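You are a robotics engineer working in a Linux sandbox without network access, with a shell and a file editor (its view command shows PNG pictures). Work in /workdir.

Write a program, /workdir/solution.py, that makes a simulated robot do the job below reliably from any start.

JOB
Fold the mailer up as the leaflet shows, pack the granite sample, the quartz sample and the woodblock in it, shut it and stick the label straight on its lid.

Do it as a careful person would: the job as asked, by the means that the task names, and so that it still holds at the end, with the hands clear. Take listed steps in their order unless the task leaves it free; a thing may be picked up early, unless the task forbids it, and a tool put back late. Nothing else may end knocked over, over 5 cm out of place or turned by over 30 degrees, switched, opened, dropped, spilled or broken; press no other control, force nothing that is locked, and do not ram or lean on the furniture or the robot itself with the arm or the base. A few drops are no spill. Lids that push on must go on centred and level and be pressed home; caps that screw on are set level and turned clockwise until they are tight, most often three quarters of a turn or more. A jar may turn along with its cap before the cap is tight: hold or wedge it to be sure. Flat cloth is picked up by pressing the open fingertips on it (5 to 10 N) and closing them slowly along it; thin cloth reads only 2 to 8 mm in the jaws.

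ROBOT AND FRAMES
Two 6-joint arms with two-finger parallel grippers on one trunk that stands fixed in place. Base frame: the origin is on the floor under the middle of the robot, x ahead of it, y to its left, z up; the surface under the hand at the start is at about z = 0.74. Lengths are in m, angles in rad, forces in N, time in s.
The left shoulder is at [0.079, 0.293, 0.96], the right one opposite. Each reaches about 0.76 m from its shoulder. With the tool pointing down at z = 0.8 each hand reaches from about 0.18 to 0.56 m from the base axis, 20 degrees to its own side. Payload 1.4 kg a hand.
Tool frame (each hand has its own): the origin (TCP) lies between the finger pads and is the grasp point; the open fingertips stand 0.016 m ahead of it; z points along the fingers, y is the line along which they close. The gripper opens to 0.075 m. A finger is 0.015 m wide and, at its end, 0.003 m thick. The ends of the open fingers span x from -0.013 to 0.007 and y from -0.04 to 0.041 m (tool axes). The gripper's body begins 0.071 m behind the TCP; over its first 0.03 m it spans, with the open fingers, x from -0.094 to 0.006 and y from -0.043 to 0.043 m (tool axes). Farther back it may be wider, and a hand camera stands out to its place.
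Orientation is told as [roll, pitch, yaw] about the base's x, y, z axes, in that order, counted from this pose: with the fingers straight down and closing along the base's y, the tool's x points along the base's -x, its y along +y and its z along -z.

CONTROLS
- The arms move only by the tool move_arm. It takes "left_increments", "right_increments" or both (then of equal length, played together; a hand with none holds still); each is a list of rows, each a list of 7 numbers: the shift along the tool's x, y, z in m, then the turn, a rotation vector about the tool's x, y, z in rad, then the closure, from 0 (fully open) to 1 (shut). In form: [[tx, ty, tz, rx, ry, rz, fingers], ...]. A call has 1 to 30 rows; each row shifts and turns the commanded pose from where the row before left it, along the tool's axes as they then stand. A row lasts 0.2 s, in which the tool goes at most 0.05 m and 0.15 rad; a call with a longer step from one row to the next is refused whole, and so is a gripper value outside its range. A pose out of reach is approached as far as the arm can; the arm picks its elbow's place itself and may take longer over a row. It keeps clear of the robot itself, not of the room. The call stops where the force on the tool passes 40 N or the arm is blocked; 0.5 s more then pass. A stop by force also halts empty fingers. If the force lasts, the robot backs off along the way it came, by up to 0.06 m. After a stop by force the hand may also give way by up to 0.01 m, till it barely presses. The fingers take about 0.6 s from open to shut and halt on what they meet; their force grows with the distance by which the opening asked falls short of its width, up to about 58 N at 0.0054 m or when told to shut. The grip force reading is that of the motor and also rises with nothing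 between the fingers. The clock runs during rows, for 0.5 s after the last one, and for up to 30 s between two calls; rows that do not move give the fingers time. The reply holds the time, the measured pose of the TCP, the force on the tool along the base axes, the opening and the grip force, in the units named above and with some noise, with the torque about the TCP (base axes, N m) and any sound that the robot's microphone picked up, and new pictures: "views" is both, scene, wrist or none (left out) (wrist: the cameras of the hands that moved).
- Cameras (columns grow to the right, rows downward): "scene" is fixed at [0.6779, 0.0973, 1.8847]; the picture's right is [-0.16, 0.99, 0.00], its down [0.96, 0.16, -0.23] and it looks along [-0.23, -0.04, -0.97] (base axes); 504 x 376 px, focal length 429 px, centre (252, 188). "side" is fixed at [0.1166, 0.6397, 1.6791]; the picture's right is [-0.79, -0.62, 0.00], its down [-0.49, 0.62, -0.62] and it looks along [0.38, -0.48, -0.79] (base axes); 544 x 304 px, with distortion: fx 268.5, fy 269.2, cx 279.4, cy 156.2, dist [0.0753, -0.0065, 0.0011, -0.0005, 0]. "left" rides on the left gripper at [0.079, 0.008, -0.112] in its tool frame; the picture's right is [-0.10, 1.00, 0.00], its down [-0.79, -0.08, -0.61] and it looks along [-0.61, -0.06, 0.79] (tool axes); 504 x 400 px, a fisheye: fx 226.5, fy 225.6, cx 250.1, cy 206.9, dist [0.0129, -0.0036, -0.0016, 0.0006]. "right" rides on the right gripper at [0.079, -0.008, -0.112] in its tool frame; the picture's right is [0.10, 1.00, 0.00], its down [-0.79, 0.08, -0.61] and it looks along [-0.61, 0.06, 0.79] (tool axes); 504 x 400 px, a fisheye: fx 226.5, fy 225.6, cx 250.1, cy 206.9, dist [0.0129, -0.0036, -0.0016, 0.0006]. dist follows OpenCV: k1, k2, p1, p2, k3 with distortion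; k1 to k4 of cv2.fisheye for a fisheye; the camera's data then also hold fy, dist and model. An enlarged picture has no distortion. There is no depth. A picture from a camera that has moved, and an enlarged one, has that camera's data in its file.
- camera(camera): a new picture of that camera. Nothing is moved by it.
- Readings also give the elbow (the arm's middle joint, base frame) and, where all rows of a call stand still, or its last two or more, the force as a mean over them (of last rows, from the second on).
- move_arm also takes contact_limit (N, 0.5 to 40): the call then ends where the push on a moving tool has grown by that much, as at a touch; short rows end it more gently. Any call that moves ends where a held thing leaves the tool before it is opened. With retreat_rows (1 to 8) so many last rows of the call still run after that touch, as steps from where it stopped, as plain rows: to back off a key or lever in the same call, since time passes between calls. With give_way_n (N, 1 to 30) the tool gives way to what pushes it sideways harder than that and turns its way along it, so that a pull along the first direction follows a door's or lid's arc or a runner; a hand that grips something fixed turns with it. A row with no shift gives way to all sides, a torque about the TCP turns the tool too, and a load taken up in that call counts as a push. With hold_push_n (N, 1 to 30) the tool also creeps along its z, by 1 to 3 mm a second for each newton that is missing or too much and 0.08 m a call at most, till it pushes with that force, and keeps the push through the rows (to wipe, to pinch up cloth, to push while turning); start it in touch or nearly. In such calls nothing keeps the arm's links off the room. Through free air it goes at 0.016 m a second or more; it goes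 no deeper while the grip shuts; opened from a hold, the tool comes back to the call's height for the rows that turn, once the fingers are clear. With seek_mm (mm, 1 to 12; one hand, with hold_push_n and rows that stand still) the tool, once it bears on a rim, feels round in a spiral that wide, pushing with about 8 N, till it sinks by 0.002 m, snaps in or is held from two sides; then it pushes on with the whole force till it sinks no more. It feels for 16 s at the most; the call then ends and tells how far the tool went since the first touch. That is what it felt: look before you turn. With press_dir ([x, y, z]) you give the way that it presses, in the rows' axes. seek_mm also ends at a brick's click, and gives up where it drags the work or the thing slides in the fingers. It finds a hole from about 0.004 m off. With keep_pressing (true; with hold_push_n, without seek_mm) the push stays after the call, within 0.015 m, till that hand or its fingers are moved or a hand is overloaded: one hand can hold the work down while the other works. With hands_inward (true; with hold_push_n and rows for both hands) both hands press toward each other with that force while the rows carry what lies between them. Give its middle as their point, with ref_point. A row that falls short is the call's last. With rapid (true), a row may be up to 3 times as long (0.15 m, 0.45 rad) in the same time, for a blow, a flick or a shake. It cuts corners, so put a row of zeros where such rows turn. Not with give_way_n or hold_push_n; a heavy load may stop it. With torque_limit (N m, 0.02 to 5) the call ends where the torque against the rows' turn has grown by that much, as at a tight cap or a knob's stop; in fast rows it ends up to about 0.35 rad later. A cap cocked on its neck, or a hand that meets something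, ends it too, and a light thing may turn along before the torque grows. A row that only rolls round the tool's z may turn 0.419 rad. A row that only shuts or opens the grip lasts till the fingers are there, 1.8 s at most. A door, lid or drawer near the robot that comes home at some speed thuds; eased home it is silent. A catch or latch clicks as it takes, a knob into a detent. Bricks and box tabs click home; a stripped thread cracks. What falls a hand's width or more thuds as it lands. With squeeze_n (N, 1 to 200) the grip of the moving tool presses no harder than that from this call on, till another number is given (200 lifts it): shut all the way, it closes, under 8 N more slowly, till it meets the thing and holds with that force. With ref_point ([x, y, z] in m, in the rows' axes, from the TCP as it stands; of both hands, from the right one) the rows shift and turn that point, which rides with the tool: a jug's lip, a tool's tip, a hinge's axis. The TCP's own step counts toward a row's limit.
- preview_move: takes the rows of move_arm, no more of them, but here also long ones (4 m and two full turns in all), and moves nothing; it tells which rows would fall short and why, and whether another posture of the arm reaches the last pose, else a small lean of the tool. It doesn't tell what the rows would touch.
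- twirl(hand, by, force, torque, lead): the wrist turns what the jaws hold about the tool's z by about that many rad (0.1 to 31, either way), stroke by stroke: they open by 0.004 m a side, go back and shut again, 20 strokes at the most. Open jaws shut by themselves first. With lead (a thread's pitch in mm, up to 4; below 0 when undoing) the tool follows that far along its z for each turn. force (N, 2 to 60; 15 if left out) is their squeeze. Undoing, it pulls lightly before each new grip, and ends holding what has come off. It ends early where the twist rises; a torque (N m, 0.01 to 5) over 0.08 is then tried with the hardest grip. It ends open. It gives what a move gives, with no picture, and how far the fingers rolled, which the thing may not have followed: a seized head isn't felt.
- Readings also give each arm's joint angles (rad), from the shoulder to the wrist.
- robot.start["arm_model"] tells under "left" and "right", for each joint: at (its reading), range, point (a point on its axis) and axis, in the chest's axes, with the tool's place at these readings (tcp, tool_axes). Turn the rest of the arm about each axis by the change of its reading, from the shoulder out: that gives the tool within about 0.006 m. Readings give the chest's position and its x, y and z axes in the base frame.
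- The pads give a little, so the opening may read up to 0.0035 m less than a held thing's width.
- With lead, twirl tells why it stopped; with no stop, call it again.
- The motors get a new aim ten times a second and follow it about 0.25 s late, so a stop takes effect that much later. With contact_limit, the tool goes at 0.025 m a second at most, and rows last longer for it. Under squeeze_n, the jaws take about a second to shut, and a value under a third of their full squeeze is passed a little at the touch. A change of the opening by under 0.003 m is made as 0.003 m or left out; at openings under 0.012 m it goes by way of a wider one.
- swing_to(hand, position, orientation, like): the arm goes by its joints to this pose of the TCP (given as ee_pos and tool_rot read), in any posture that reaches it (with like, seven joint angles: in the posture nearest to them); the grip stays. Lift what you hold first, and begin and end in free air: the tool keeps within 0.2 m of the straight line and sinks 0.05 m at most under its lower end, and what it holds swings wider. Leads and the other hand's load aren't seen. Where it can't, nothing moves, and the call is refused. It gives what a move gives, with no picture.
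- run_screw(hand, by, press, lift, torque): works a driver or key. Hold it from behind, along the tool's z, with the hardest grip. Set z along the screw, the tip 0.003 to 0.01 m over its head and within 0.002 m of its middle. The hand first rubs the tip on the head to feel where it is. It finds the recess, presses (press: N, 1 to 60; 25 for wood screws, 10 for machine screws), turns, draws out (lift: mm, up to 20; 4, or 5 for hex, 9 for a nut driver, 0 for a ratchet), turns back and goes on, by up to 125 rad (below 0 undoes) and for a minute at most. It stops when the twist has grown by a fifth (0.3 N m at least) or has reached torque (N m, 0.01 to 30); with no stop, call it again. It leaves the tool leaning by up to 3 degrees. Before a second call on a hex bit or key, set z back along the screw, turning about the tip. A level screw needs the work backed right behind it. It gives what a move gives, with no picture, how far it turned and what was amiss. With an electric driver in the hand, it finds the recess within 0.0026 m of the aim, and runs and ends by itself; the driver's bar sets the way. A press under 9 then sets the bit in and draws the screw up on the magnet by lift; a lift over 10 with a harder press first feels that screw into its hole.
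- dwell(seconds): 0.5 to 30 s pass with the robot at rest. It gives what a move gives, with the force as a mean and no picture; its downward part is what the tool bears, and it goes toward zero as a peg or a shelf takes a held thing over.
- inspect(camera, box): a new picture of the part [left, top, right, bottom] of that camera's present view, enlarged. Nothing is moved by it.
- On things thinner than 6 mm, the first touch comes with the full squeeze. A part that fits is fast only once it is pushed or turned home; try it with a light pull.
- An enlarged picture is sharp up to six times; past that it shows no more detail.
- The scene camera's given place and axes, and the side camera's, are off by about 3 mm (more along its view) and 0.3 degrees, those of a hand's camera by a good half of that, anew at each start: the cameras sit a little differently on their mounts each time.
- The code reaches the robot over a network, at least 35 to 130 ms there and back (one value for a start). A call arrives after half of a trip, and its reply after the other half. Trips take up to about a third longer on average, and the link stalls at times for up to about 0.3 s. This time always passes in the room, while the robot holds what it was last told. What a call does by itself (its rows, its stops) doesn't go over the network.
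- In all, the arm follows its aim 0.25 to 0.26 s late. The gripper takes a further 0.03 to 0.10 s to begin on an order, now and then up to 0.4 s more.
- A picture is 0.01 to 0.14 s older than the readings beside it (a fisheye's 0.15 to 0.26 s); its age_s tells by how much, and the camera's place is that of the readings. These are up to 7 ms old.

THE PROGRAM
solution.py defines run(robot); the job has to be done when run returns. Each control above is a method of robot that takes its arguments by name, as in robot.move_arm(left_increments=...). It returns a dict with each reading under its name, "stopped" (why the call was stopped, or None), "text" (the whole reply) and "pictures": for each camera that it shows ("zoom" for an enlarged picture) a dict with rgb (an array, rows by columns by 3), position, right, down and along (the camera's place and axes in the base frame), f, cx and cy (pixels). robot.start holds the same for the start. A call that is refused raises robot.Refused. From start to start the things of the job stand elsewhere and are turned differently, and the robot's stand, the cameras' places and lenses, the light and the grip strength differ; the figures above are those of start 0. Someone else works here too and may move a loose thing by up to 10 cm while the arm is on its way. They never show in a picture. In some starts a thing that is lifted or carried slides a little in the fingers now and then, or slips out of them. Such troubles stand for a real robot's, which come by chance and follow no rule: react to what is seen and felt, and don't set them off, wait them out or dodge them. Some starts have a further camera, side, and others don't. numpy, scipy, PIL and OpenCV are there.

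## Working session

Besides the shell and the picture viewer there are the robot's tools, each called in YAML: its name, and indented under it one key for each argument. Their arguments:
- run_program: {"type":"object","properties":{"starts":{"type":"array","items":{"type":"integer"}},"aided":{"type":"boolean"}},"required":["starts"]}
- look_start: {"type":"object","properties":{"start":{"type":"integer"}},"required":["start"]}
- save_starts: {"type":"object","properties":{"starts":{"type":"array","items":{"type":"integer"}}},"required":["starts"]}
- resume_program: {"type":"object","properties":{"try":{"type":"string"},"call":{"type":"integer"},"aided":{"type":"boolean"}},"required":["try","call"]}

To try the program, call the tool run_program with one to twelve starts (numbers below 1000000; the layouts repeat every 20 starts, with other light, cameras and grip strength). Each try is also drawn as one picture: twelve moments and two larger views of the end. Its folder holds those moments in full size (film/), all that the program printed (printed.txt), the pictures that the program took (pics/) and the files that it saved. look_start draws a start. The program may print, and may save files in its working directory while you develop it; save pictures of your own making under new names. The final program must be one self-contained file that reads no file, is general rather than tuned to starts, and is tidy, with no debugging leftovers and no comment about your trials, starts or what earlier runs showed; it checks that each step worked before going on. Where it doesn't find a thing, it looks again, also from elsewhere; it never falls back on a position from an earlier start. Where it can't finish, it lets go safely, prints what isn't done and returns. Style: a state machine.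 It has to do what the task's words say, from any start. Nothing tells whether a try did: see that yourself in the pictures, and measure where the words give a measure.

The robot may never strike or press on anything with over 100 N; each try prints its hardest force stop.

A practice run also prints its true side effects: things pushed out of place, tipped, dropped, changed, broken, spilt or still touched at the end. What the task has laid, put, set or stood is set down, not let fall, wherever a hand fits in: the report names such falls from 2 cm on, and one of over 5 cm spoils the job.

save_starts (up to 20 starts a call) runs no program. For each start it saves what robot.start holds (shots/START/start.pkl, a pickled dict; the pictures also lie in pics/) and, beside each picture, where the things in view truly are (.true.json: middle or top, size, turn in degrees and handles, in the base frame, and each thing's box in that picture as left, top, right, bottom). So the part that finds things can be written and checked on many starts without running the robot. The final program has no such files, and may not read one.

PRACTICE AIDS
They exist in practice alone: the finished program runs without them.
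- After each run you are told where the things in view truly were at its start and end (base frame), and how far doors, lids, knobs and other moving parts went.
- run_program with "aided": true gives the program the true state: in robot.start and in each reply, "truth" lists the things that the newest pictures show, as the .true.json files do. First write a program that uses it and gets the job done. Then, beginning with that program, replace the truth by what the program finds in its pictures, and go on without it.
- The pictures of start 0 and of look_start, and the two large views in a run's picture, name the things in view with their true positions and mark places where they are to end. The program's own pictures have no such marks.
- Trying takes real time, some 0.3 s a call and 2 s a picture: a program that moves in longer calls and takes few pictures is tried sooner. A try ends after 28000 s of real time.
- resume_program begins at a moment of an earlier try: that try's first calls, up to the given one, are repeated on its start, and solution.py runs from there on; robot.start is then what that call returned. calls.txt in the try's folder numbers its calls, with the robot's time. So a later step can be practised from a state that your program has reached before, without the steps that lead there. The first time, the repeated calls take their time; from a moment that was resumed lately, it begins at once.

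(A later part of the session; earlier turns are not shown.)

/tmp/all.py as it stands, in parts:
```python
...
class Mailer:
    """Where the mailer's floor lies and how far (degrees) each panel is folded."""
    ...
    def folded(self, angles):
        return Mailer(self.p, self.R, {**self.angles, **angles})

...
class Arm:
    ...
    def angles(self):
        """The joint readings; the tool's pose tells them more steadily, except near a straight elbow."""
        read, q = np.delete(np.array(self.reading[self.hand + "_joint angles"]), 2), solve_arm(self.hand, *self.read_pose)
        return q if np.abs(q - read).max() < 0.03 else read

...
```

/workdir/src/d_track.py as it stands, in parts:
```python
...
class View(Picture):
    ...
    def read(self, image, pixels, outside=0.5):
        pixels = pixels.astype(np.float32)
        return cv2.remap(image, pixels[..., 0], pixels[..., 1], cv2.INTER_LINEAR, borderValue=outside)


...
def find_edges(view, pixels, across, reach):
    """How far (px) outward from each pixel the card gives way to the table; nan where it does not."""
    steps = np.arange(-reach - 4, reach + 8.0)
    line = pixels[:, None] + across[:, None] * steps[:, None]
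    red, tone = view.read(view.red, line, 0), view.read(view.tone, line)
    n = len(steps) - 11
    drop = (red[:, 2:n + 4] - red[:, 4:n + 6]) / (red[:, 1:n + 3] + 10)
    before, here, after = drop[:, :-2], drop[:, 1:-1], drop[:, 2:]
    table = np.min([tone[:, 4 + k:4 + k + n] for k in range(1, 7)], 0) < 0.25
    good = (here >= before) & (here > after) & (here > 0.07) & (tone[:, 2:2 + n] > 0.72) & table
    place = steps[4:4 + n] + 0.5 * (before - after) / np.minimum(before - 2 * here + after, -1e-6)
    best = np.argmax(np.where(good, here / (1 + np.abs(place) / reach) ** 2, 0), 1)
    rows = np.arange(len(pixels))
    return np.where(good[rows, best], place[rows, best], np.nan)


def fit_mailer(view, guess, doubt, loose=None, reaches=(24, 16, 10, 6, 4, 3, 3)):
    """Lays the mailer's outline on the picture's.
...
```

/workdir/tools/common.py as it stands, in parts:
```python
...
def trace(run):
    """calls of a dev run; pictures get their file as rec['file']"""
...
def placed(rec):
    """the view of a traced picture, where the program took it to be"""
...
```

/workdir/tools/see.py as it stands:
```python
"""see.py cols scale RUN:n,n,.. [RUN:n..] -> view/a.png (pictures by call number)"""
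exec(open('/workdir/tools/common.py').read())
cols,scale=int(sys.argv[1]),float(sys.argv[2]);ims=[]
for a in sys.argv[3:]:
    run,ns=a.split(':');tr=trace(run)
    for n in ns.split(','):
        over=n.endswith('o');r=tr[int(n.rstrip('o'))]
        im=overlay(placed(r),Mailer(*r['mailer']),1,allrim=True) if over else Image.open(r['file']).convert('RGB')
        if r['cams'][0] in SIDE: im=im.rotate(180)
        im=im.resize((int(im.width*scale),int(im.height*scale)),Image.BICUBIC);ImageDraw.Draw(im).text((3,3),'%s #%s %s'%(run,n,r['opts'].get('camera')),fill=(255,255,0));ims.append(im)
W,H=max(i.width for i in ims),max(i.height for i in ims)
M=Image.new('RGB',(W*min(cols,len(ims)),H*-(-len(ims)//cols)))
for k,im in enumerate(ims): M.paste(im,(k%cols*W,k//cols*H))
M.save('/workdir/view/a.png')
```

run_program:
  starts: [2,8,3,4]
  aided: true

```text
start 2: the program ran to its end; ended at 247 s after 156 calls; force stops 0; side effects: sample box is still touched; picture: runs/050_start2/film.png
truly, at the start (base frame, m): mailer middle [0.415, 0.061, 0.741], turned -70.0 degrees; granite sample middle [0.54, 0.474, 0.749], turned 45.0 degrees; mailer inside top [0.418, 0.063, 0.743], turned -70.0 degrees; quartz sample middle [0.612, 0.324, 0.749], turned 15.0 degrees; woodblock middle [0.342, -0.261, 0.749], turned -23.0 degrees; label middle [0.596, -0.253, 0.815], turned -88.0 degrees; mailer right front ear middle [0.373, -0.088, 0.741], turned to -0.0 degrees (shut 90.0, open 0.0); mailer front wall middle [0.33, 0.031, 0.741], turned to 0.0 degrees (shut 90.0, open 0.0); mailer right outer wall middle [0.46, -0.066, 0.741], turned to -0.0 degrees (shut 90.0, open 0.0); mailer right wall top middle [0.472, -0.099, 0.741], turned to 0.0 degrees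 (shut 90.0, open 0.0); mailer right inner wall middle [0.484, -0.131, 0.741], turned to 0.0 degrees (shut 90.0, open 0.0); mailer right back ear middle [0.541, -0.027, 0.741], turned to 0.0 degrees (shut 90.0, open 0.0); mailer left front ear middle [0.288, 0.15, 0.741], turned to -0.0 degrees (shut 90.0, open 0.0); mailer back wall middle [0.5, 0.092, 0.741], turned to -0.0 degrees (shut 90.0, open 0.0); mailer left inner wall middle [0.345, 0.253, 0.741], turned to 0.0 degrees (shut 90.0, open 0.0); mailer left outer wall middle [0.369, 0.188, 0.741], turned to -0.0 degrees (shut 90.0, open 0.0)
truly, at the end (base frame, m): mailer middle [0.397, 0.048, 0.741], turned -88.0 degrees; granite sample middle [0.54, 0.474, 0.749], turned 45.0 degrees; mailer inside top [0.401, 0.048, 0.743], turned -88.0 degrees; quartz sample middle [0.612, 0.324, 0.749], turned 15.0 degrees; woodblock middle [0.342, -0.261, 0.749], turned -23.0 degrees; label middle [0.596, -0.253, 0.815], turned -88.0 degrees; mailer back wall middle [0.488, 0.051, 0.741], turned to 0.0 degrees (shut 90.0, open 0.0); mailer right front ear middle [0.313, -0.079, 0.755], turned to 26.5 degrees (shut 90.0, open 0.0); mailer front wall middle [0.307, 0.044, 0.743], turned to 2.6 degrees (shut 90.0, open 0.0); mailer right outer wall middle [0.402, -0.087, 0.741], turned to 0.0 degrees (shut 90.0, open 0.0); mailer right back ear middle [0.491, -0.075, 0.742], turned to 0.2 degrees (shut 90.0, open 0.0); mailer right wall top middle [0.404, -0.122, 0.742], turned to 0.0 degrees (shut 90.0, open 0.0); mailer lid middle [0.577, 0.054, 0.742], turned to -0.0 degrees (shut 90.0, open 0.0); mailer left outer wall middle [0.392, 0.183, 0.742], turned to 0.1 degrees (shut 90.0, open 0.0); mailer left back ear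 middle [0.482, 0.177, 0.742], turned to 0.2 degrees (shut 90.0, open 0.0); mailer right lid wing middle [0.582, -0.061, 0.742], turned to 0.1 degrees (shut 90.0, open 0.0)
truly, parts that move: mailer right front ear turns from 90 (shut) to 0 (open) degrees: -0 at the start, -0 to 57.4 on the way, 26.5 at the end; mailer front wall turns from 90 (shut) to 0 (open) degrees: 0 at the start, 0 to 12 on the way, 2.6 at the end; mailer right outer wall turns from 90 (shut) to 0 (open) degrees: -0 at the start, -0 to 0.1 on the way, 0 at the end; mailer right wall top turns from 90 (shut) to 0 (open) degrees: 0 at the start, 0 to 0 on the way, 0 at the end; mailer right inner wall turns from 90 (shut) to 0 (open) degrees: 0 at the start, 0 to 0 on the way, 0 at the end; mailer right back ear turns from 90 (shut) to 0 (open) degrees: 0 at the start, 0 to 0.2 on the way, 0.2 at the end; mailer left front ear turns from 90 (shut) to 0 (open) degrees: -0 at the start, -0 to 1 on the way, 0.9 at the end; mailer back wall turns from 90 (shut) to 0 (open) degrees: -0 at the start, -0 to 0.1 on the way, 0 at the end
FAILED in front_wall the front wall does not come up

start 8: the program ran to its end; ended at 234 s after 147 calls; force stops 0; side effects: sample box is still touched; picture: runs/050_start8/film.png
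truly, at the start (base frame, m): mailer middle [0.34, 0.088, 0.741], turned -82.0 degrees; granite sample middle [0.36, 0.367, 0.749], turned 77.0 degrees; mailer inside top [0.344, 0.089, 0.743], turned -82.0 degrees; quartz sample middle [0.473, 0.328, 0.749], turned -34.0 degrees; woodblock middle [0.359, -0.371, 0.749], turned 57.0 degrees; label middle [0.478, -0.317, 0.815], turned -82.0 degrees; mailer left front ear middle [0.234, 0.201, 0.741], turned to -0.0 degrees (shut 90.0, open 0.0); mailer left outer wall middle [0.321, 0.222, 0.741], turned to -0.0 degrees (shut 90.0, open 0.0); mailer front wall middle [0.25, 0.076, 0.741], turned to -0.0 degrees (shut 90.0, open 0.0); mailer left wall top middle [0.316, 0.256, 0.741], turned to 0.0 degrees (shut 90.0, open 0.0); mailer right front ear middle [0.269, -0.049, 0.741], turned to -0.0 degrees (shut 90.0, open 0.0); mailer left inner wall middle [0.311, 0.29, 0.741], turned to 0.0 degrees (shut 90.0, open 0.0); mailer left back ear middle [0.41, 0.226, 0.741], turned to 0.0 degrees (shut 90.0, open 0.0); mailer back wall middle [0.43, 0.101, 0.741], turned to -0.0 degrees (shut 90.0, open 0.0); mailer right wall top middle [0.363, -0.08, 0.741], turned to 0.0 degrees (shut 90.0, open 0.0); mailer right outer wall middle [0.359, -0.046, 0.741], turned to -0.0 degrees (shut 90.0, open 0.0)
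truly, at the end (base frame, m): mailer middle [0.399, 0.073, 0.741], turned -91.0 degrees; granite sample middle [0.36, 0.367, 0.749], turned 78.0 degrees; mailer inside top [0.403, 0.073, 0.743], turned -91.0 degrees; quartz sample middle [0.498, 0.37, 0.749], turned -34.0 degrees; woodblock middle [0.359, -0.371, 0.749], turned 57.0 degrees; label middle [0.478, -0.317, 0.815], turned -82.0 degrees; mailer back wall middle [0.49, 0.072, 0.741], turned to 0.0 degrees (shut 90.0, open 0.0); mailer right front ear middle [0.31, -0.051, 0.755], turned to 23.5 degrees (shut 90.0, open 0.0); mailer front wall middle [0.309, 0.073, 0.745], turned to 6.4 degrees (shut 90.0, open 0.0); mailer right outer wall middle [0.398, -0.062, 0.741], turned to 0.0 degrees (shut 90.0, open 0.0); mailer right back ear middle [0.487, -0.054, 0.742], turned to 0.2 degrees (shut 90.0, open 0.0); mailer right wall top middle [0.398, -0.097, 0.742], turned to 0.6 degrees (shut 90.0, open 0.0); mailer lid middle [0.579, 0.071, 0.742], turned to -0.0 degrees (shut 90.0, open 0.0); mailer left outer wall middle [0.4, 0.208, 0.742], turned to 0.0 degrees (shut 90.0, open 0.0); mailer left back ear middle [0.489, 0.198, 0.742], turned to 0.1 degrees (shut 90.0, open 0.0); mailer right inner wall middle [0.397, -0.131, 0.742], turned to -0.0 degrees (shut 90.0, open 0.0)
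truly, parts that move: mailer left front ear turns from 90 (shut) to 0 (open) degrees: -0 at the start, -0 to 0.2 on the way, 0.2 at the end; mailer left outer wall turns from 90 (shut) to 0 (open) degrees: -0 at the start, -0 to 0.2 on the way, 0 at the end; mailer front wall turns from 90 (shut) to 0 (open) degrees: -0 at the start, -0 to 20.3 on the way, 6.4 at the end; mailer left wall top turns from 90 (shut) to 0 (open) degrees: 0 at the start, 0 to 0.1 on the way, 0.1 at the end; mailer right front ear turns from 90 (shut) to 0 (open) degrees: -0 at the start, -0 to 51.6 on the way, 23.5 at the end; mailer left inner wall turns from 90 (shut) to 0 (open) degrees: 0 at the start, 0 to 0.1 on the way, 0.1 at the end; mailer left back ear turns from 90 (shut) to 0 (open) degrees: 0 at the start, 0 to 0.2 on the way, 0.1 at the end; mailer back wall turns from 90 (shut) to 0 (open) degrees: -0 at the start, -0 to -0 on the way, 0 at the end
FAILED in front_wall the front wall does not come up

start 3: the program ran to its end; ended at 152 s after 90 calls; force stops 0; side effects: sample box is still touched; picture: runs/050_start3/film.png
truly, at the start (base frame, m): mailer middle [0.454, -0.037, 0.741], turned -106.0 degrees; granite sample middle [0.538, 0.384, 0.749], turned -96.0 degrees; mailer inside top [0.458, -0.038, 0.743], turned -106.0 degrees; quartz sample middle [0.627, 0.218, 0.749], turned 64.0 degrees; woodblock middle [0.433, -0.449, 0.749], turned -84.0 degrees; label middle [0.567, -0.387, 0.815], turned -88.0 degrees; mailer right inner wall middle [0.398, -0.233, 0.741], turned to 0.0 degrees (shut 90.0, open 0.0); mailer right wall top middle [0.407, -0.2, 0.741], turned to 0.0 degrees (shut 90.0, open 0.0); mailer right front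 ear middle [0.334, -0.133, 0.741], turned to -0.0 degrees (shut 90.0, open 0.0); mailer right outer wall middle [0.417, -0.167, 0.741], turned to -0.0 degrees (shut 90.0, open 0.0); mailer right back ear middle [0.505, -0.183, 0.741], turned to 0.0 degrees (shut 90.0, open 0.0); mailer front wall middle [0.368, -0.012, 0.741], turned to 0.0 degrees (shut 90.0, open 0.0); mailer back wall middle [0.541, -0.062, 0.741], turned to -0.0 degrees (shut 90.0, open 0.0); mailer right lid wing middle [0.595, -0.198, 0.741], turned to 0.0 degrees (shut 90.0, open 0.0); label feeder middle [0.61, -0.385, 0.777], turned -88.0 degrees; mailer lid middle [0.627, -0.087, 0.741], turned to -0.0 degrees (shut 90.0, open 0.0)
truly, at the end (base frame, m): mailer middle [0.395, 0.049, 0.741], turned -91.0 degrees; granite sample middle [0.538, 0.384, 0.749], turned -96.0 degrees; mailer inside top [0.399, 0.048, 0.743], turned -91.0 degrees; quartz sample middle [0.609, 0.238, 0.749], turned 64.0 degrees; woodblock middle [0.433, -0.449, 0.749], turned -84.0 degrees; label middle [0.567, -0.387, 0.815], turned -88.0 degrees; mailer right front ear middle [0.304, -0.071, 0.757], turned to 34.5 degrees (shut 90.0, open 0.0); mailer front wall middle [0.305, 0.051, 0.742], turned to 0.7 degrees (shut 90.0, open 0.0); mailer left front ear middle [0.309, 0.177, 0.742], turned to 0.1 degrees (shut 90.0, open 0.0); mailer right outer wall middle [0.392, -0.086, 0.742], turned to 0.1 degrees (shut 90.0, open 0.0); mailer left outer wall middle [0.398, 0.183, 0.741], turned to 0.0 degrees (shut 90.0, open 0.0); mailer right wall top middle [0.391, -0.121, 0.742], turned to 0.3 degrees (shut 90.0, open 0.0); mailer right inner wall middle [0.391, -0.156, 0.742], turned to 0.0 degrees (shut 90.0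, open 0.0); mailer left wall top middle [0.399, 0.218, 0.742], turned to -0.0 degrees (shut 90.0, open 0.0); mailer back wall middle [0.486, 0.046, 0.742], turned to -0.0 degrees (shut 90.0, open 0.0); mailer left back ear middle [0.487, 0.173, 0.742], turned to 0.0 degrees (shut 90.0, open 0.0)
truly, parts that move: mailer right inner wall turns from 90 (shut) to 0 (open) degrees: 0 at the start, 0 to 0 on the way, 0 at the end; mailer right wall top turns from 90 (shut) to 0 (open) degrees: 0 at the start, 0 to 0.3 on the way, 0.3 at the end; mailer right front ear turns from 90 (shut) to 0 (open) degrees: -0 at the start, -0 to 71.3 on the way, 34.5 at the end; mailer right outer wall turns from 90 (shut) to 0 (open) degrees: -0 at the start, -0 to 0.1 on the way, 0.1 at the end; mailer right back ear turns from 90 (shut) to 0 (open) degrees: 0 at the start, 0 to 0.1 on the way, 0.1 at the end; mailer front wall turns from 90 (shut) to 0 (open) degrees: 0 at the start, 0 to 0.7 on the way, 0.7 at the end; mailer back wall turns from 90 (shut) to 0 (open) degrees: -0 at the start, -0 to -0 on the way, -0 at the end; mailer right lid wing turns from 90 (shut) to 0 (open) degrees: 0 at the start, 0 to 0 on the way, 0 at the end
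FAILED in front_wall the right front ear does not come up

start 4: the program ran to its end; ended at 247 s after 149 calls; force stops 0; side effects: sample box is still touched; picture: runs/050_start4/film.png
truly, at the start (base frame, m): mailer middle [0.474, -0.094, 0.741], turned 31.0 degrees; granite sample middle [0.406, 0.335, 0.749], turned 153.0 degrees; mailer inside top [0.472, -0.091, 0.743], turned 31.0 degrees; quartz sample middle [0.504, 0.324, 0.749], turned -141.0 degrees; woodblock middle [0.451, -0.375, 0.749], turned 160.0 degrees; label middle [0.636, -0.391, 0.815], turned -65.0 degrees; mailer left wall top middle [0.329, -0.182, 0.741], turned to -0.0 degrees (shut 90.0, open 0.0); mailer left outer wall middle [0.358, -0.164, 0.741], turned to -0.0 degrees (shut 90.0, open 0.0); mailer left inner wall middle [0.299, -0.2, 0.741], turned to -0.0 degrees (shut 90.0, open 0.0); mailer left front ear middle [0.412, -0.236, 0.741], turned to -0.0 degrees (shut 90.0, open 0.0); mailer left back ear middle [0.32, -0.083, 0.741], turned to 0.0 degrees (shut 90.0, open 0.0); mailer front wall middle [0.521, -0.171, 0.741], turned to 0.0 degrees (shut 90.0, open 0.0); mailer left lid wing middle [0.282, 0.0, 0.741], turned to 0.0 degrees (shut 90.0, open 0.0); mailer back wall middle [0.427, -0.017, 0.741], turned to -0.0 degrees (shut 90.0, open 0.0); mailer tuck flap middle [0.337, 0.132, 0.741], turned to -0.0 degrees (shut 90.0, open 0.0); mailer lid middle [0.381, 0.059, 0.741], turned to -0.0 degrees (shut 90.0, open 0.0)
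truly, at the end (base frame, m): mailer middle [0.398, 0.009, 0.741], turned -87.0 degrees; granite sample middle [0.406, 0.335, 0.749], turned 153.0 degrees; mailer inside top [0.402, 0.009, 0.743], turned -87.0 degrees; quartz sample middle [0.504, 0.324, 0.749], turned -141.0 degrees; woodblock middle [0.451, -0.375, 0.749], turned 160.0 degrees; label middle [0.636, -0.391, 0.815], turned -65.0 degrees; mailer right front ear middle [0.315, -0.117, 0.758], turned to 33.8 degrees (shut 90.0, open 0.0); mailer back wall middle [0.488, 0.013, 0.742], turned to 0.0 degrees (shut 90.0, open 0.0); mailer front wall middle [0.308, 0.004, 0.743], turned to 3.0 degrees (shut 90.0, open 0.0); mailer right outer wall middle [0.404, -0.126, 0.742], turned to 0.0 degrees (shut 90.0, open 0.0); mailer right back ear middle [0.493, -0.113, 0.742], turned to 0.3 degrees (shut 90.0, open 0.0); mailer right wall top middle [0.406, -0.161, 0.742], turned to 0.0 degrees (shut 90.0, open 0.0); mailer lid middle [0.577, 0.018, 0.742], turned to -0.0 degrees (shut 90.0, open 0.0); mailer left outer wall middle [0.391, 0.144, 0.742], turned to 0.3 degrees (shut 90.0, open 0.0); mailer left back ear middle [0.481, 0.139, 0.742], turned to 0.4 degrees (shut 90.0, open 0.0); mailer right lid wing middle [0.583, -0.098, 0.742], turned to 0.2 degrees (shut 90.0, open 0.0)
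truly, parts that move: mailer left wall top turns from 90 (shut) to 0 (open) degrees: -0 at the start, -0.3 to 0.5 on the way, 0.3 at the end; mailer left outer wall turns from 90 (shut) to 0 (open) degrees: -0 at the start, -0 to 0.3 on the way, 0.3 at the end; mailer left inner wall turns from 90 (shut) to 0 (open) degrees: -0 at the start, -0 to 0.3 on the way, 0.3 at the end; mailer left front ear turns from 90 (shut) to 0 (open) degrees: -0 at the start, -0 to 0.3 on the way, 0.3 at the end; mailer left back ear turns from 90 (shut) to 0 (open) degrees: 0 at the start, 0 to 0.4 on the way, 0.4 at the end; mailer front wall turns from 90 (shut) to 0 (open) degrees: 0 at the start, 0 to 16.3 on the way, 3 at the end; mailer left lid wing turns from 90 (shut) to 0 (open) degrees: 0 at the start, 0 to 0.2 on the way, 0.2 at the end; mailer back wall turns from 90 (shut) to 0 (open) degrees: -0 at the start, -0.1 to -0 on the way, 0 at the end
FAILED in front_wall the front wall does not come up
```

```bash
cd /workdir; for s in 2 8; do echo "-- $s"; grep -E "TRIAL|stroke|TEXT" runs/050_start$s/log.txt | cut -c1-160 | awk '/TRIAL/{printf "%s %s ",$2,$3;next}{print}'; done; for s in 2 8 3 4; do echo "-- $s"; sed -n '/== front_wall/,$p' runs/050_start$s/log.txt | cut -c1-230| sed 's/pose err//; s/tilt 0$//'; done; grep -E "stroke|TEXT" runs/050_start4/log.txt
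```

```text
-- 2
  stroke (0.415 0.062 -70) -> (0.395 0.050 -90) miss [10.1  0. ] 8.5
  stroke (0.405 0.050 -81) -> (0.395 0.050 -90) miss [5.4 0.6] 5.6
  stroke (0.400 0.051 -84) -> (0.395 0.050 -90) miss [2.9 0.6] 3.7
  stroke (0.398 0.051 -86) -> (0.395 0.050 -90) miss [-0.3  0.1] 1.3
5 0.012   stroke (0.395 0.050 -89) -> (0.399 0.062 -67) miss [ 3.2 -5.4] -9.7
5 0.012   stroke (0.402 0.056 -77) -> (0.395 0.050 -90) miss [8.  1.2] 7.1
10 0.012   stroke (0.403 0.051 -83) -> (0.399 0.062 -67) miss [ 4.1 -2.5] -5.0
10 0.012   stroke (0.403 0.059 -72) -> (0.395 0.050 -90) miss [3.2 1.5] 5.3
15 0.012   stroke (0.398 0.051 -85) -> (0.399 0.062 -67) miss [ 1.5 -1.6] -4.2
15 0.012   stroke (0.400 0.060 -71) -> (0.395 0.050 -90) miss [1.4 2. ] 5.5
2.5 0.012   stroke (0.396 0.052 -84) -> (0.399 0.062 -67) miss [  1.3 -11.4] -13.7
2.5 0.012   stroke (0.400 0.050 -81) -> (0.395 0.050 -90) miss [-0.7  4.6] 6.9
  stroke (0.394 0.055 -83) -> (0.395 0.050 -90) miss [-1.7  2.7] 3.4
  stroke (0.393 0.053 -87) -> (0.395 0.050 -90) miss [ 0.9 -0.6] 0.6
-- 8
  stroke (0.339 0.088 -82) -> (0.395 0.070 -90) miss [-23.    5.1] 6.1
  stroke (0.372 0.075 -84) -> (0.395 0.070 -90) miss [-8.7 -0.3] 3.6
  stroke (0.386 0.070 -86) -> (0.395 0.070 -90) miss [-5.3 -0.2] 2.5
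5 0.024   stroke (0.390 0.070 -87) -> (0.435 0.110 -90) miss [-18.3 -15.1] 1.4
5 0.024   stroke (0.417 0.095 -89) -> (0.395 0.070 -90) miss [5.7 9.1] 1.4
5 0.005   stroke (0.401 0.079 -89) -> (0.435 0.110 -90) miss [ -6. -10.] 2.0
5 0.005   stroke (0.429 0.100 -88) -> (0.395 0.070 -90) miss [2.8 6.4] 0.5
10 0.024   stroke (0.398 0.076 -90) -> (0.435 0.110 -90) miss [-8.3 -7.3] -0.0
10 0.024   stroke (0.427 0.103 -90) -> (0.395 0.070 -90) miss [5.6 5.7] 0.0
10 0.005   stroke (0.401 0.076 -90) -> (0.435 0.110 -90) miss [-6.3 -6.5] -0.4
10 0.005   stroke (0.429 0.103 -90) -> (0.395 0.070 -90) miss [5.  2.8] -0.9
-- 2
== front_wall #133 t211
  look #136 right n=351   [-0.2 -0.7 -0.5] -0.2 
hold l [-30 -40   5] d[-3 -2  1] F[  0   0 -18] w0.0/40
pried #140 t226 r [141 -80  37] d[ 1 -2  2] F[-4  0 -1] w40.5/2 l [-30 -40   5] d[-3 -2  1] F[  0   0 -18] w0.0/39 | rfe=44 |  [-0.2 -0.7  0.5] -0.2 
  look #142 right n=312 rfe 17/18  [-0.   0.2  0.6] -0.4 
  look #144 right n=314 rfe 16/18  [-0.2 -0.8 -0.2] -0.1 
hold l [37 30  5] d[-1 -1  2] F[  0   0 -23] w0.0/39
hooked #147 t239 r [ 133 -117    0] d[-2  0  1] F[ 0  7 -3] w59.5/2 l [37 30  5] d[-2 -1  2] F[  0   0 -22] w0.0/39 | rfe=13 |  [-0.2 -0.8  0.8] -0.1 
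lifted #149 t241 r [ 133 -115   15] d[-4  2  3] F[0 6 2] w59.7/2 l [37 30  5] d[-1  0  2] F[ -1  -1 -22] w0.0/39 | fron=9 rfe=35 |  [-0.2 -1.8  0.8] -0.1 
lifted #151 t243 r [ 133 -102   39] d[1 3 0] F[-1  5  1] w59.5/3 l [37 30  5] d[-1  2  2] F[  0   0 -22] w0.0/39 | fron=12 rfe=57 |  [-1.2 -2.7  0.8] -1.1 
  look #153 right n=274 fron 3/3 rfe 25/26  [-0.3  0.1  0.9] 0.5 
TROUBLE the front wall does not come up
failed #154 t246 r [  75 -138   40] d[-1  1  0] F[0 0 0] w74.9/0 l [37 26  5] d[0 2 2] F[  0  -1 -21] w0.0/39 | fron=3 rfe=26 |  [-0.3  0.1  0.9] 0.5 
-- 8
== front_wall #124 t199
  look #127 right n=338   [-0.6  0.4 -0.6] 0.1 
hold l [-30 -40   5] d[-2  0  3] F[  2   1 -23] w0.0/37
pried #131 t213 r [141 -80  37] d[3 0 0] F[-4  0 -1] w40.3/2 l [-30 -40   5] d[-1  1  3] F[  1   0 -21] w0.0/37 | rfe=41 |  [-0.6  0.4  0.4] 0.1 
  look #133 right n=305 rfe 16/16  [-0.6  1.5  0.9] 0.1 
  look #135 right n=308 rfe 15/16  [-1.1 -0.6  0.6] 0.4 
hold l [37 30  5] d[ 1 -2  5] F[  0   1 -24] w0.0/37
hooked #138 t226 r [ 128 -117    0] d[-1  0  1] F[-1  6 -1] w59.5/2 l [37 30  5] d[ 0 -2  4] F[  0   1 -23] w0.0/37 | rfe=12 |  [-1.1 -0.6  1.6] 0.4 
lifted #140 t228 r [ 128 -115   15] d[-3  2  1] F[0 5 1] w59.5/3 l [37 30  5] d[ 0 -2  4] F[  1   1 -23] w0.0/37 | fron=9 rfe=32 |  [-1.1 -0.6  1.6] 0.4 
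lifted #142 t231 r [ 128 -102   39] d[-2 -2 -5] F[0 5 3] w59.5/3 l [37 30  5] d[1 0 5] F[  0   0 -23] w0.0/37 | fron=20 rfe=52 |  [-1.1 -1.6  1.6] 0.4 
  look #144 right n=264 fron 7/6 rfe 22/24  [-0.6 -0.8  1.9] 0.8 
TROUBLE the front wall does not come up
failed #145 t234 r [  78 -134   40] d[-1  1  2] F[-1  0  0] w74.6/0 l [37 29  4] d[ 1 -1  5] F[  1   0 -23] w0.0/37 | fron=6 rfe=24 |  [-0.6 -0.8  1.9] 0.8 
-- 3
== front_wall #73 t125
  look #76 right n=253   [-0.2  1.3 -0. ] -0.3 
hold l [-30 -40   5] d[ 0 -1 -1] F[  0   0 -16] w0.0/42
pried #80 t140 r [141 -80  37] d[5 0 0] F[-4  0 -1] w39.9/2 l [-30 -40   5] d[ 0  0 -1] F[  0   0 -17] w0.0/42 | rfe=40 |  [-0.2  1.3  1. ] -0.3 
  look #82 right n=215 rfe 3/16  [0.5 3.6 1.4] -0.5 
pried #85 t150 r [141 -80  37] d[-23   2   3] F[-1  0  0] w39.8/0 l [-31 -42   5] d[ 0 -1 -1] F[  0   0 -16] w0.0/42 | rfe=71 |  [1.5 3.6 1.4] -0.5 
  look #87 right n=203 rfe 0/34  [1.2 3.9 1.7] -0.7 
TROUBLE the right front ear does not come up
failed #88 t152 r [152 -80  48] d[ 1 -1 -2] F[ 1 -1  0] w39.6/0 l [-30 -43   4] d[ 0 -1 -1] F[  0   0 -16] w0.0/43 | rfe=34 |  [1.2 3.9 1.7] -0.7 
-- 4
== front_wall #121 t202
  look #124 right n=265   [ 0.8  1.3 -0.1] -0.1 
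hold l [-30 -40   5] d[ 1 -2  1] F[  1   0 -21] w0.0/46
pried #128 t216 r [141 -80  37] d[3 2 0] F[-4  0 -1] w40.4/2 l [-30 -40   5] d[ 1 -2  1] F[  1   1 -21] w0.0/46 | rfe=40 |  [0.8 1.3 0.9] -0.1 
  look #130 right n=229 rfe 2/16  [0.2 2.  1. ] -0.2 
pried #133 t226 r [141 -80  37] d[-18   2   1] F[-1  0  1] w40.0/1 l [-29 -41   5] d[ 1 -2  1] F[  1   1 -21] w0.0/45 | rfe=67 |  [0.2 2.  1. ] -0.2 
  look #135 right n=228 rfe 28/32  [-0.3  1.8  0.9] -0.3 
  look #137 right n=239 rfe 30/32  [-1.5 -0.   0.9] 0.2 
hold l [37 30  5] d[ 0 -2  2] F[  0   0 -21] w0.0/45
hooked #140 t239 r [ 128 -117    0] d[1 5 0] F[-1  6  0] w59.5/3 l [37 30  5] d[0 1 2] F[  1   0 -22] w0.0/45 | rfe=23 |  [-1.6 -2.   0.9] -0.8 
lifted #142 t241 r [ 128 -115   15] d[-1  9  3] F[0 5 3] w59.5/3 l [37 30  5] d[1 0 2] F[  0   0 -21] w0.0/45 | fron=12 rfe=51 |  [-1.6 -3.   0.9] -0.8 
lifted #144 t243 r [ 128 -102   39] d[ 4  4 -3] F[-1  6  2] w59.5/3 l [37 30  5] d[1 1 2] F[  0   0 -21] w0.0/45 | fron=16 rfe=66 |  [-1.6 -4.   0.9] -1.8 
  look #146 right n=181 fron 0/3 rfe 33/34  [-1.4 -0.3  0.7] -0.0 
TROUBLE the front wall does not come up
failed #147 t246 r [  75 -139   40] d[ 0 -1  0] F[-1  0  0] w75.0/0 l [38 25  5] d[1 1 2] F[  0   0 -21] w0.0/45 | fron=3 rfe=34 |  [-1.4 -0.3  0.7] -0.0 
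  stroke (0.475 -0.094 31) -> (0.522 -0.120 31) miss [-12.3   5.7] 0.4
  stroke (0.509 -0.115 32) -> (0.498 -0.127 1) miss [14.8  9.5] 16.0
  stroke (0.513 -0.118 17) -> (0.498 -0.127 1) miss [12.   3.7] 6.3
  stroke (0.510 -0.123 7) -> (0.474 -0.121 -29) miss [23.3 -9.1] 14.5
  stroke (0.498 -0.130 -15) -> (0.474 -0.121 -29) miss [13.5 -5.4] 5.7
  stroke (0.488 -0.126 -24) -> (0.457 -0.104 -60) miss [18.3 -3.6] 15.4
  stroke (0.475 -0.107 -44) -> (0.457 -0.104 -60) miss [9.5 0.4] 6.4
  stroke (0.466 -0.103 -53) -> (0.450 -0.080 -90) miss [21.7 -7.3] 17.7
  stroke (0.472 -0.087 -72) -> (0.450 -0.080 -90) miss [16.8 -6. ] 10.0
  stroke (0.467 -0.086 -80) -> (0.395 0.010 -90) miss [ 23.7 -31.6] 3.9
  stroke (0.419 -0.022 -86) -> (0.395 0.010 -90) miss [  9.5 -13.1] 2.6
  stroke (0.405 -0.003 -87) -> (0.395 0.010 -90) miss [ 5.2 -6.2] 2.1
  stroke (0.400 0.004 -88) -> (0.395 0.010 -90) miss [ 1.3 -1. ] 0.9
```

```bash
cd /workdir; python3 tools/see.py 3 1.0 050_start8:138,140,142 050_start3:82o 050_start2:142o 050_start4:130o
```

```text
(no output)
```

View /workdir/view/a.png

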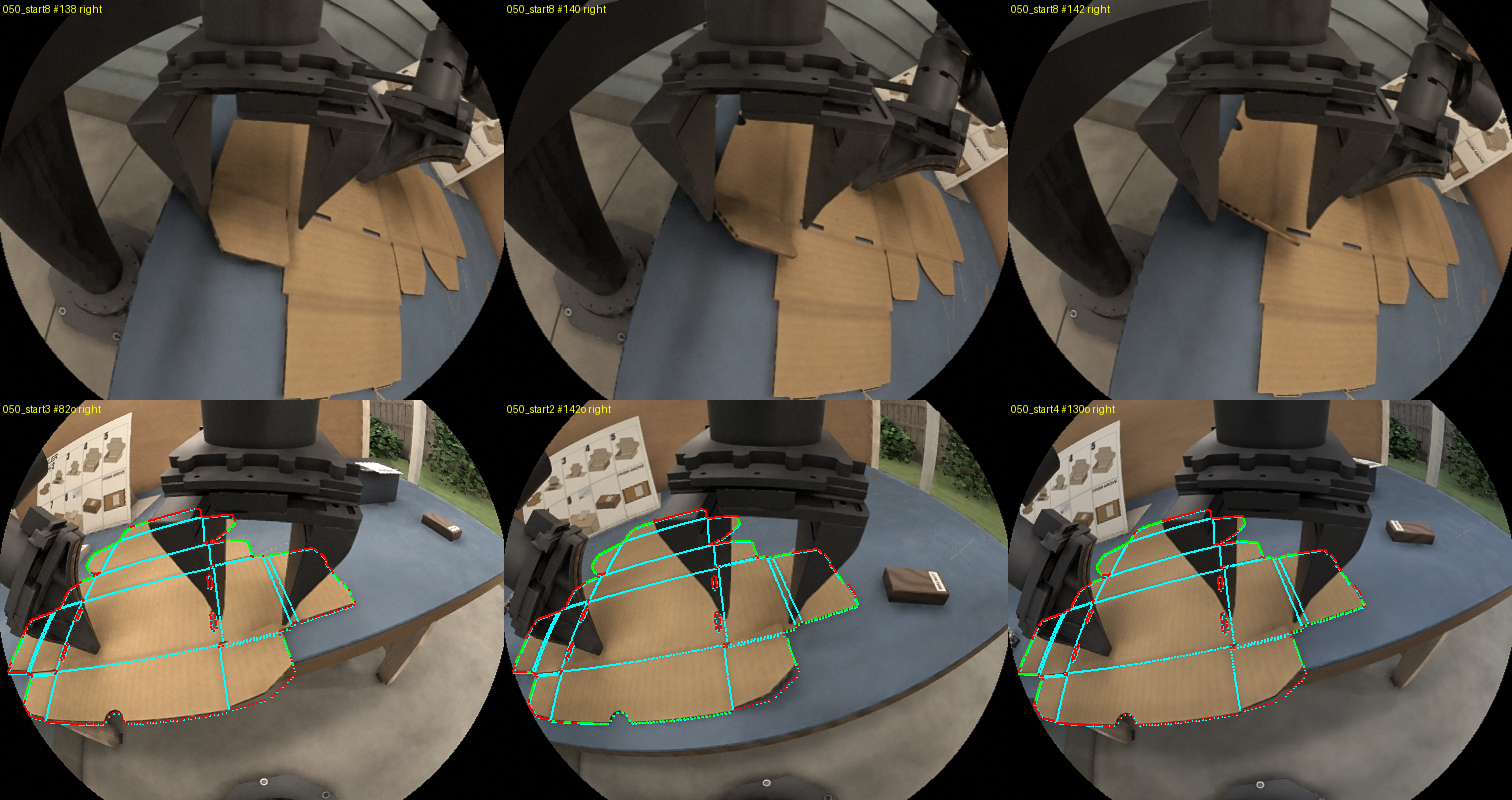

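```bash
cd /workdir
python3 - <<'E'
def sub(f,a,b,n=1):
    s=open(f).read(); assert s.count(a)>=1,(f,a); open(f,'w').write(s.replace(a,b) if n==0 else s.replace(a,b,n))
sub('src/d_track.py','''    table = np.min([tone[:, 4 + k:4 + k + n] for k in range(1, 7)], 0) < 0.25
''','''    beyond = np.min([tone[:, 4 + k:4 + k + n] for k in range(1, 7)], 0)
    table = (beyond < 0.25) | ((beyond < 0.62) & (red[:, 10:10 + n] > 0.5 * red[:, 2:2 + n]))
''')
sub('src/d_track.py','''the card gives way to the table; nan''','''the card gives way to the table or the floor; nan''')
E
cat > /tmp/t1.py <<'E'
exec(open('/workdir/tools/common.py').read())
doubt = np.diag([0.008, 0.008, 0.001, 0.003, 0.003, 0.04]) ** 2
for run,n,ex in (('050_start3',82,{'right front ear':(16,0)}),('050_start3',87,{'right front ear':(16,0)}),('050_start4',130,{'right front ear':(16,0)}),('050_start2',142,{'right front ear':(16,0)}),('050_start4',146,{'front':(15,0),'right front ear':(30,)})):
    r=trace(run)[n];v=placed(r);g=Mailer(*r['mailer']);T={e['name']:e for e in r['truth']}
    for a in itertools.product(*ex.values()):
        f,_,c=fit_mailer(v,g.folded(dict(zip(ex,a))),doubt,dict.fromkeys(ex,8))
        print(run,n,a,(f.p-T['mailer']['centre'])[:2]*1e3,[round(f.angles[k]) for k in ex],c,T['mailer right front ear']['now'])
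r=trace('050_start3')[82];v=placed(r);print(v.tone[335:345:3,200:260:10],v.red[335:345:3,200:260:10]);print(v.tone[60:70:3,200:260:10],v.red[60:70:3,200:260:10]);print(v.tone[100:110:3,200:260:10],v.red[100:110:3,200:260:10])
E
python3 /tmp/t1.py
```

```text
050_start3 82 (16,) [ 3.6743 -0.6024] [16] 250 15.5
050_start3 82 (0,) [ 3.6067 -0.5468] [4] 242 15.5
050_start3 87 (16,) [ 3.8767 -1.4635] [16] 230 34.5
050_start3 87 (0,) [ 3.8537 -1.4751] [0] 232 34.5
050_start4 130 (16,) [ 2.0958 -0.2993] [16] 269 15.6
050_start4 130 (0,) [ 2.0315 -0.261 ] [2] 261 15.6
050_start2 142 (16,) [0.2439 0.0256] [17] 339 17.6
050_start2 142 (0,) [0.2362 0.0696] [1] 323 17.6
050_start4 146 (15, 30) [-0.2884  1.4714] [4, 32] 303 33.8
050_start4 146 (0, 30) [-0.2643  1.4708] [4, 32] 303 33.8
[[0.3881 0.3655 0.3861 0.4556 0.3764 0.4745]
 [0.4167 0.3682 0.3766 0.3423 0.3911 0.3895]
 [0.4464 0.3663 0.3545 0.3981 0.3883 0.3936]
 [0.4149 0.4113 0.3742 0.378  0.401  0.45  ]] [[24.6154 42.3046 30.211  17.6965 21.8098 19.7461]
 [28.3437 47.6287 33.3613 22.0374 25.1149 21.4665]
 [34.7499 60.1869 59.1369 26.1034 28.2103 23.1584]
 [65.2197 57.8839 57.745  33.507  32.6894 26.7734]]
[[0.5071 0.5181 0.5064 0.5056 0.4859 0.4999]
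 [0.5188 0.5045 0.4992 0.5007 0.4869 0.5095]
 [0.518  0.5024 0.4971 0.5014 0.5079 0.5115]
 [0.5031 0.5088 0.4877 0.4986 0.4987 0.5163]] [[135.362  122.5006 110.5785 103.8875  97.0595  97.2241]
 [128.09   117.423  107.374  102.4583  95.9777  96.5653]
 [121.5072 112.931  105.0291 102.6099  97.5889  98.2026]
 [114.1699 109.856  103.292  101.8604 100.4941 100.1249]]
[[0.5118 0.4989 0.5024 0.5196 0.5071 0.638 ]
 [0.4888 0.4946 0.51   0.5099 0.5454 0.9066]
 [0.4982 0.4953 0.4976 0.5157 0.9911 0.9623]
 [0.5063 0.4878 0.4956 0.5223 0.9699 0.9882]] [[106.6764 102.4409 101.4976 100.0156 102.3727  89.7282]
 [106.9827 105.7231 101.7357 101.8967 101.8279 153.0937]
 [105.217  105.036  100.969  102.4043 103.1929 186.7205]
 [101.6474  99.7365  97.5938 100.5219 179.4378 183.8704]]
```

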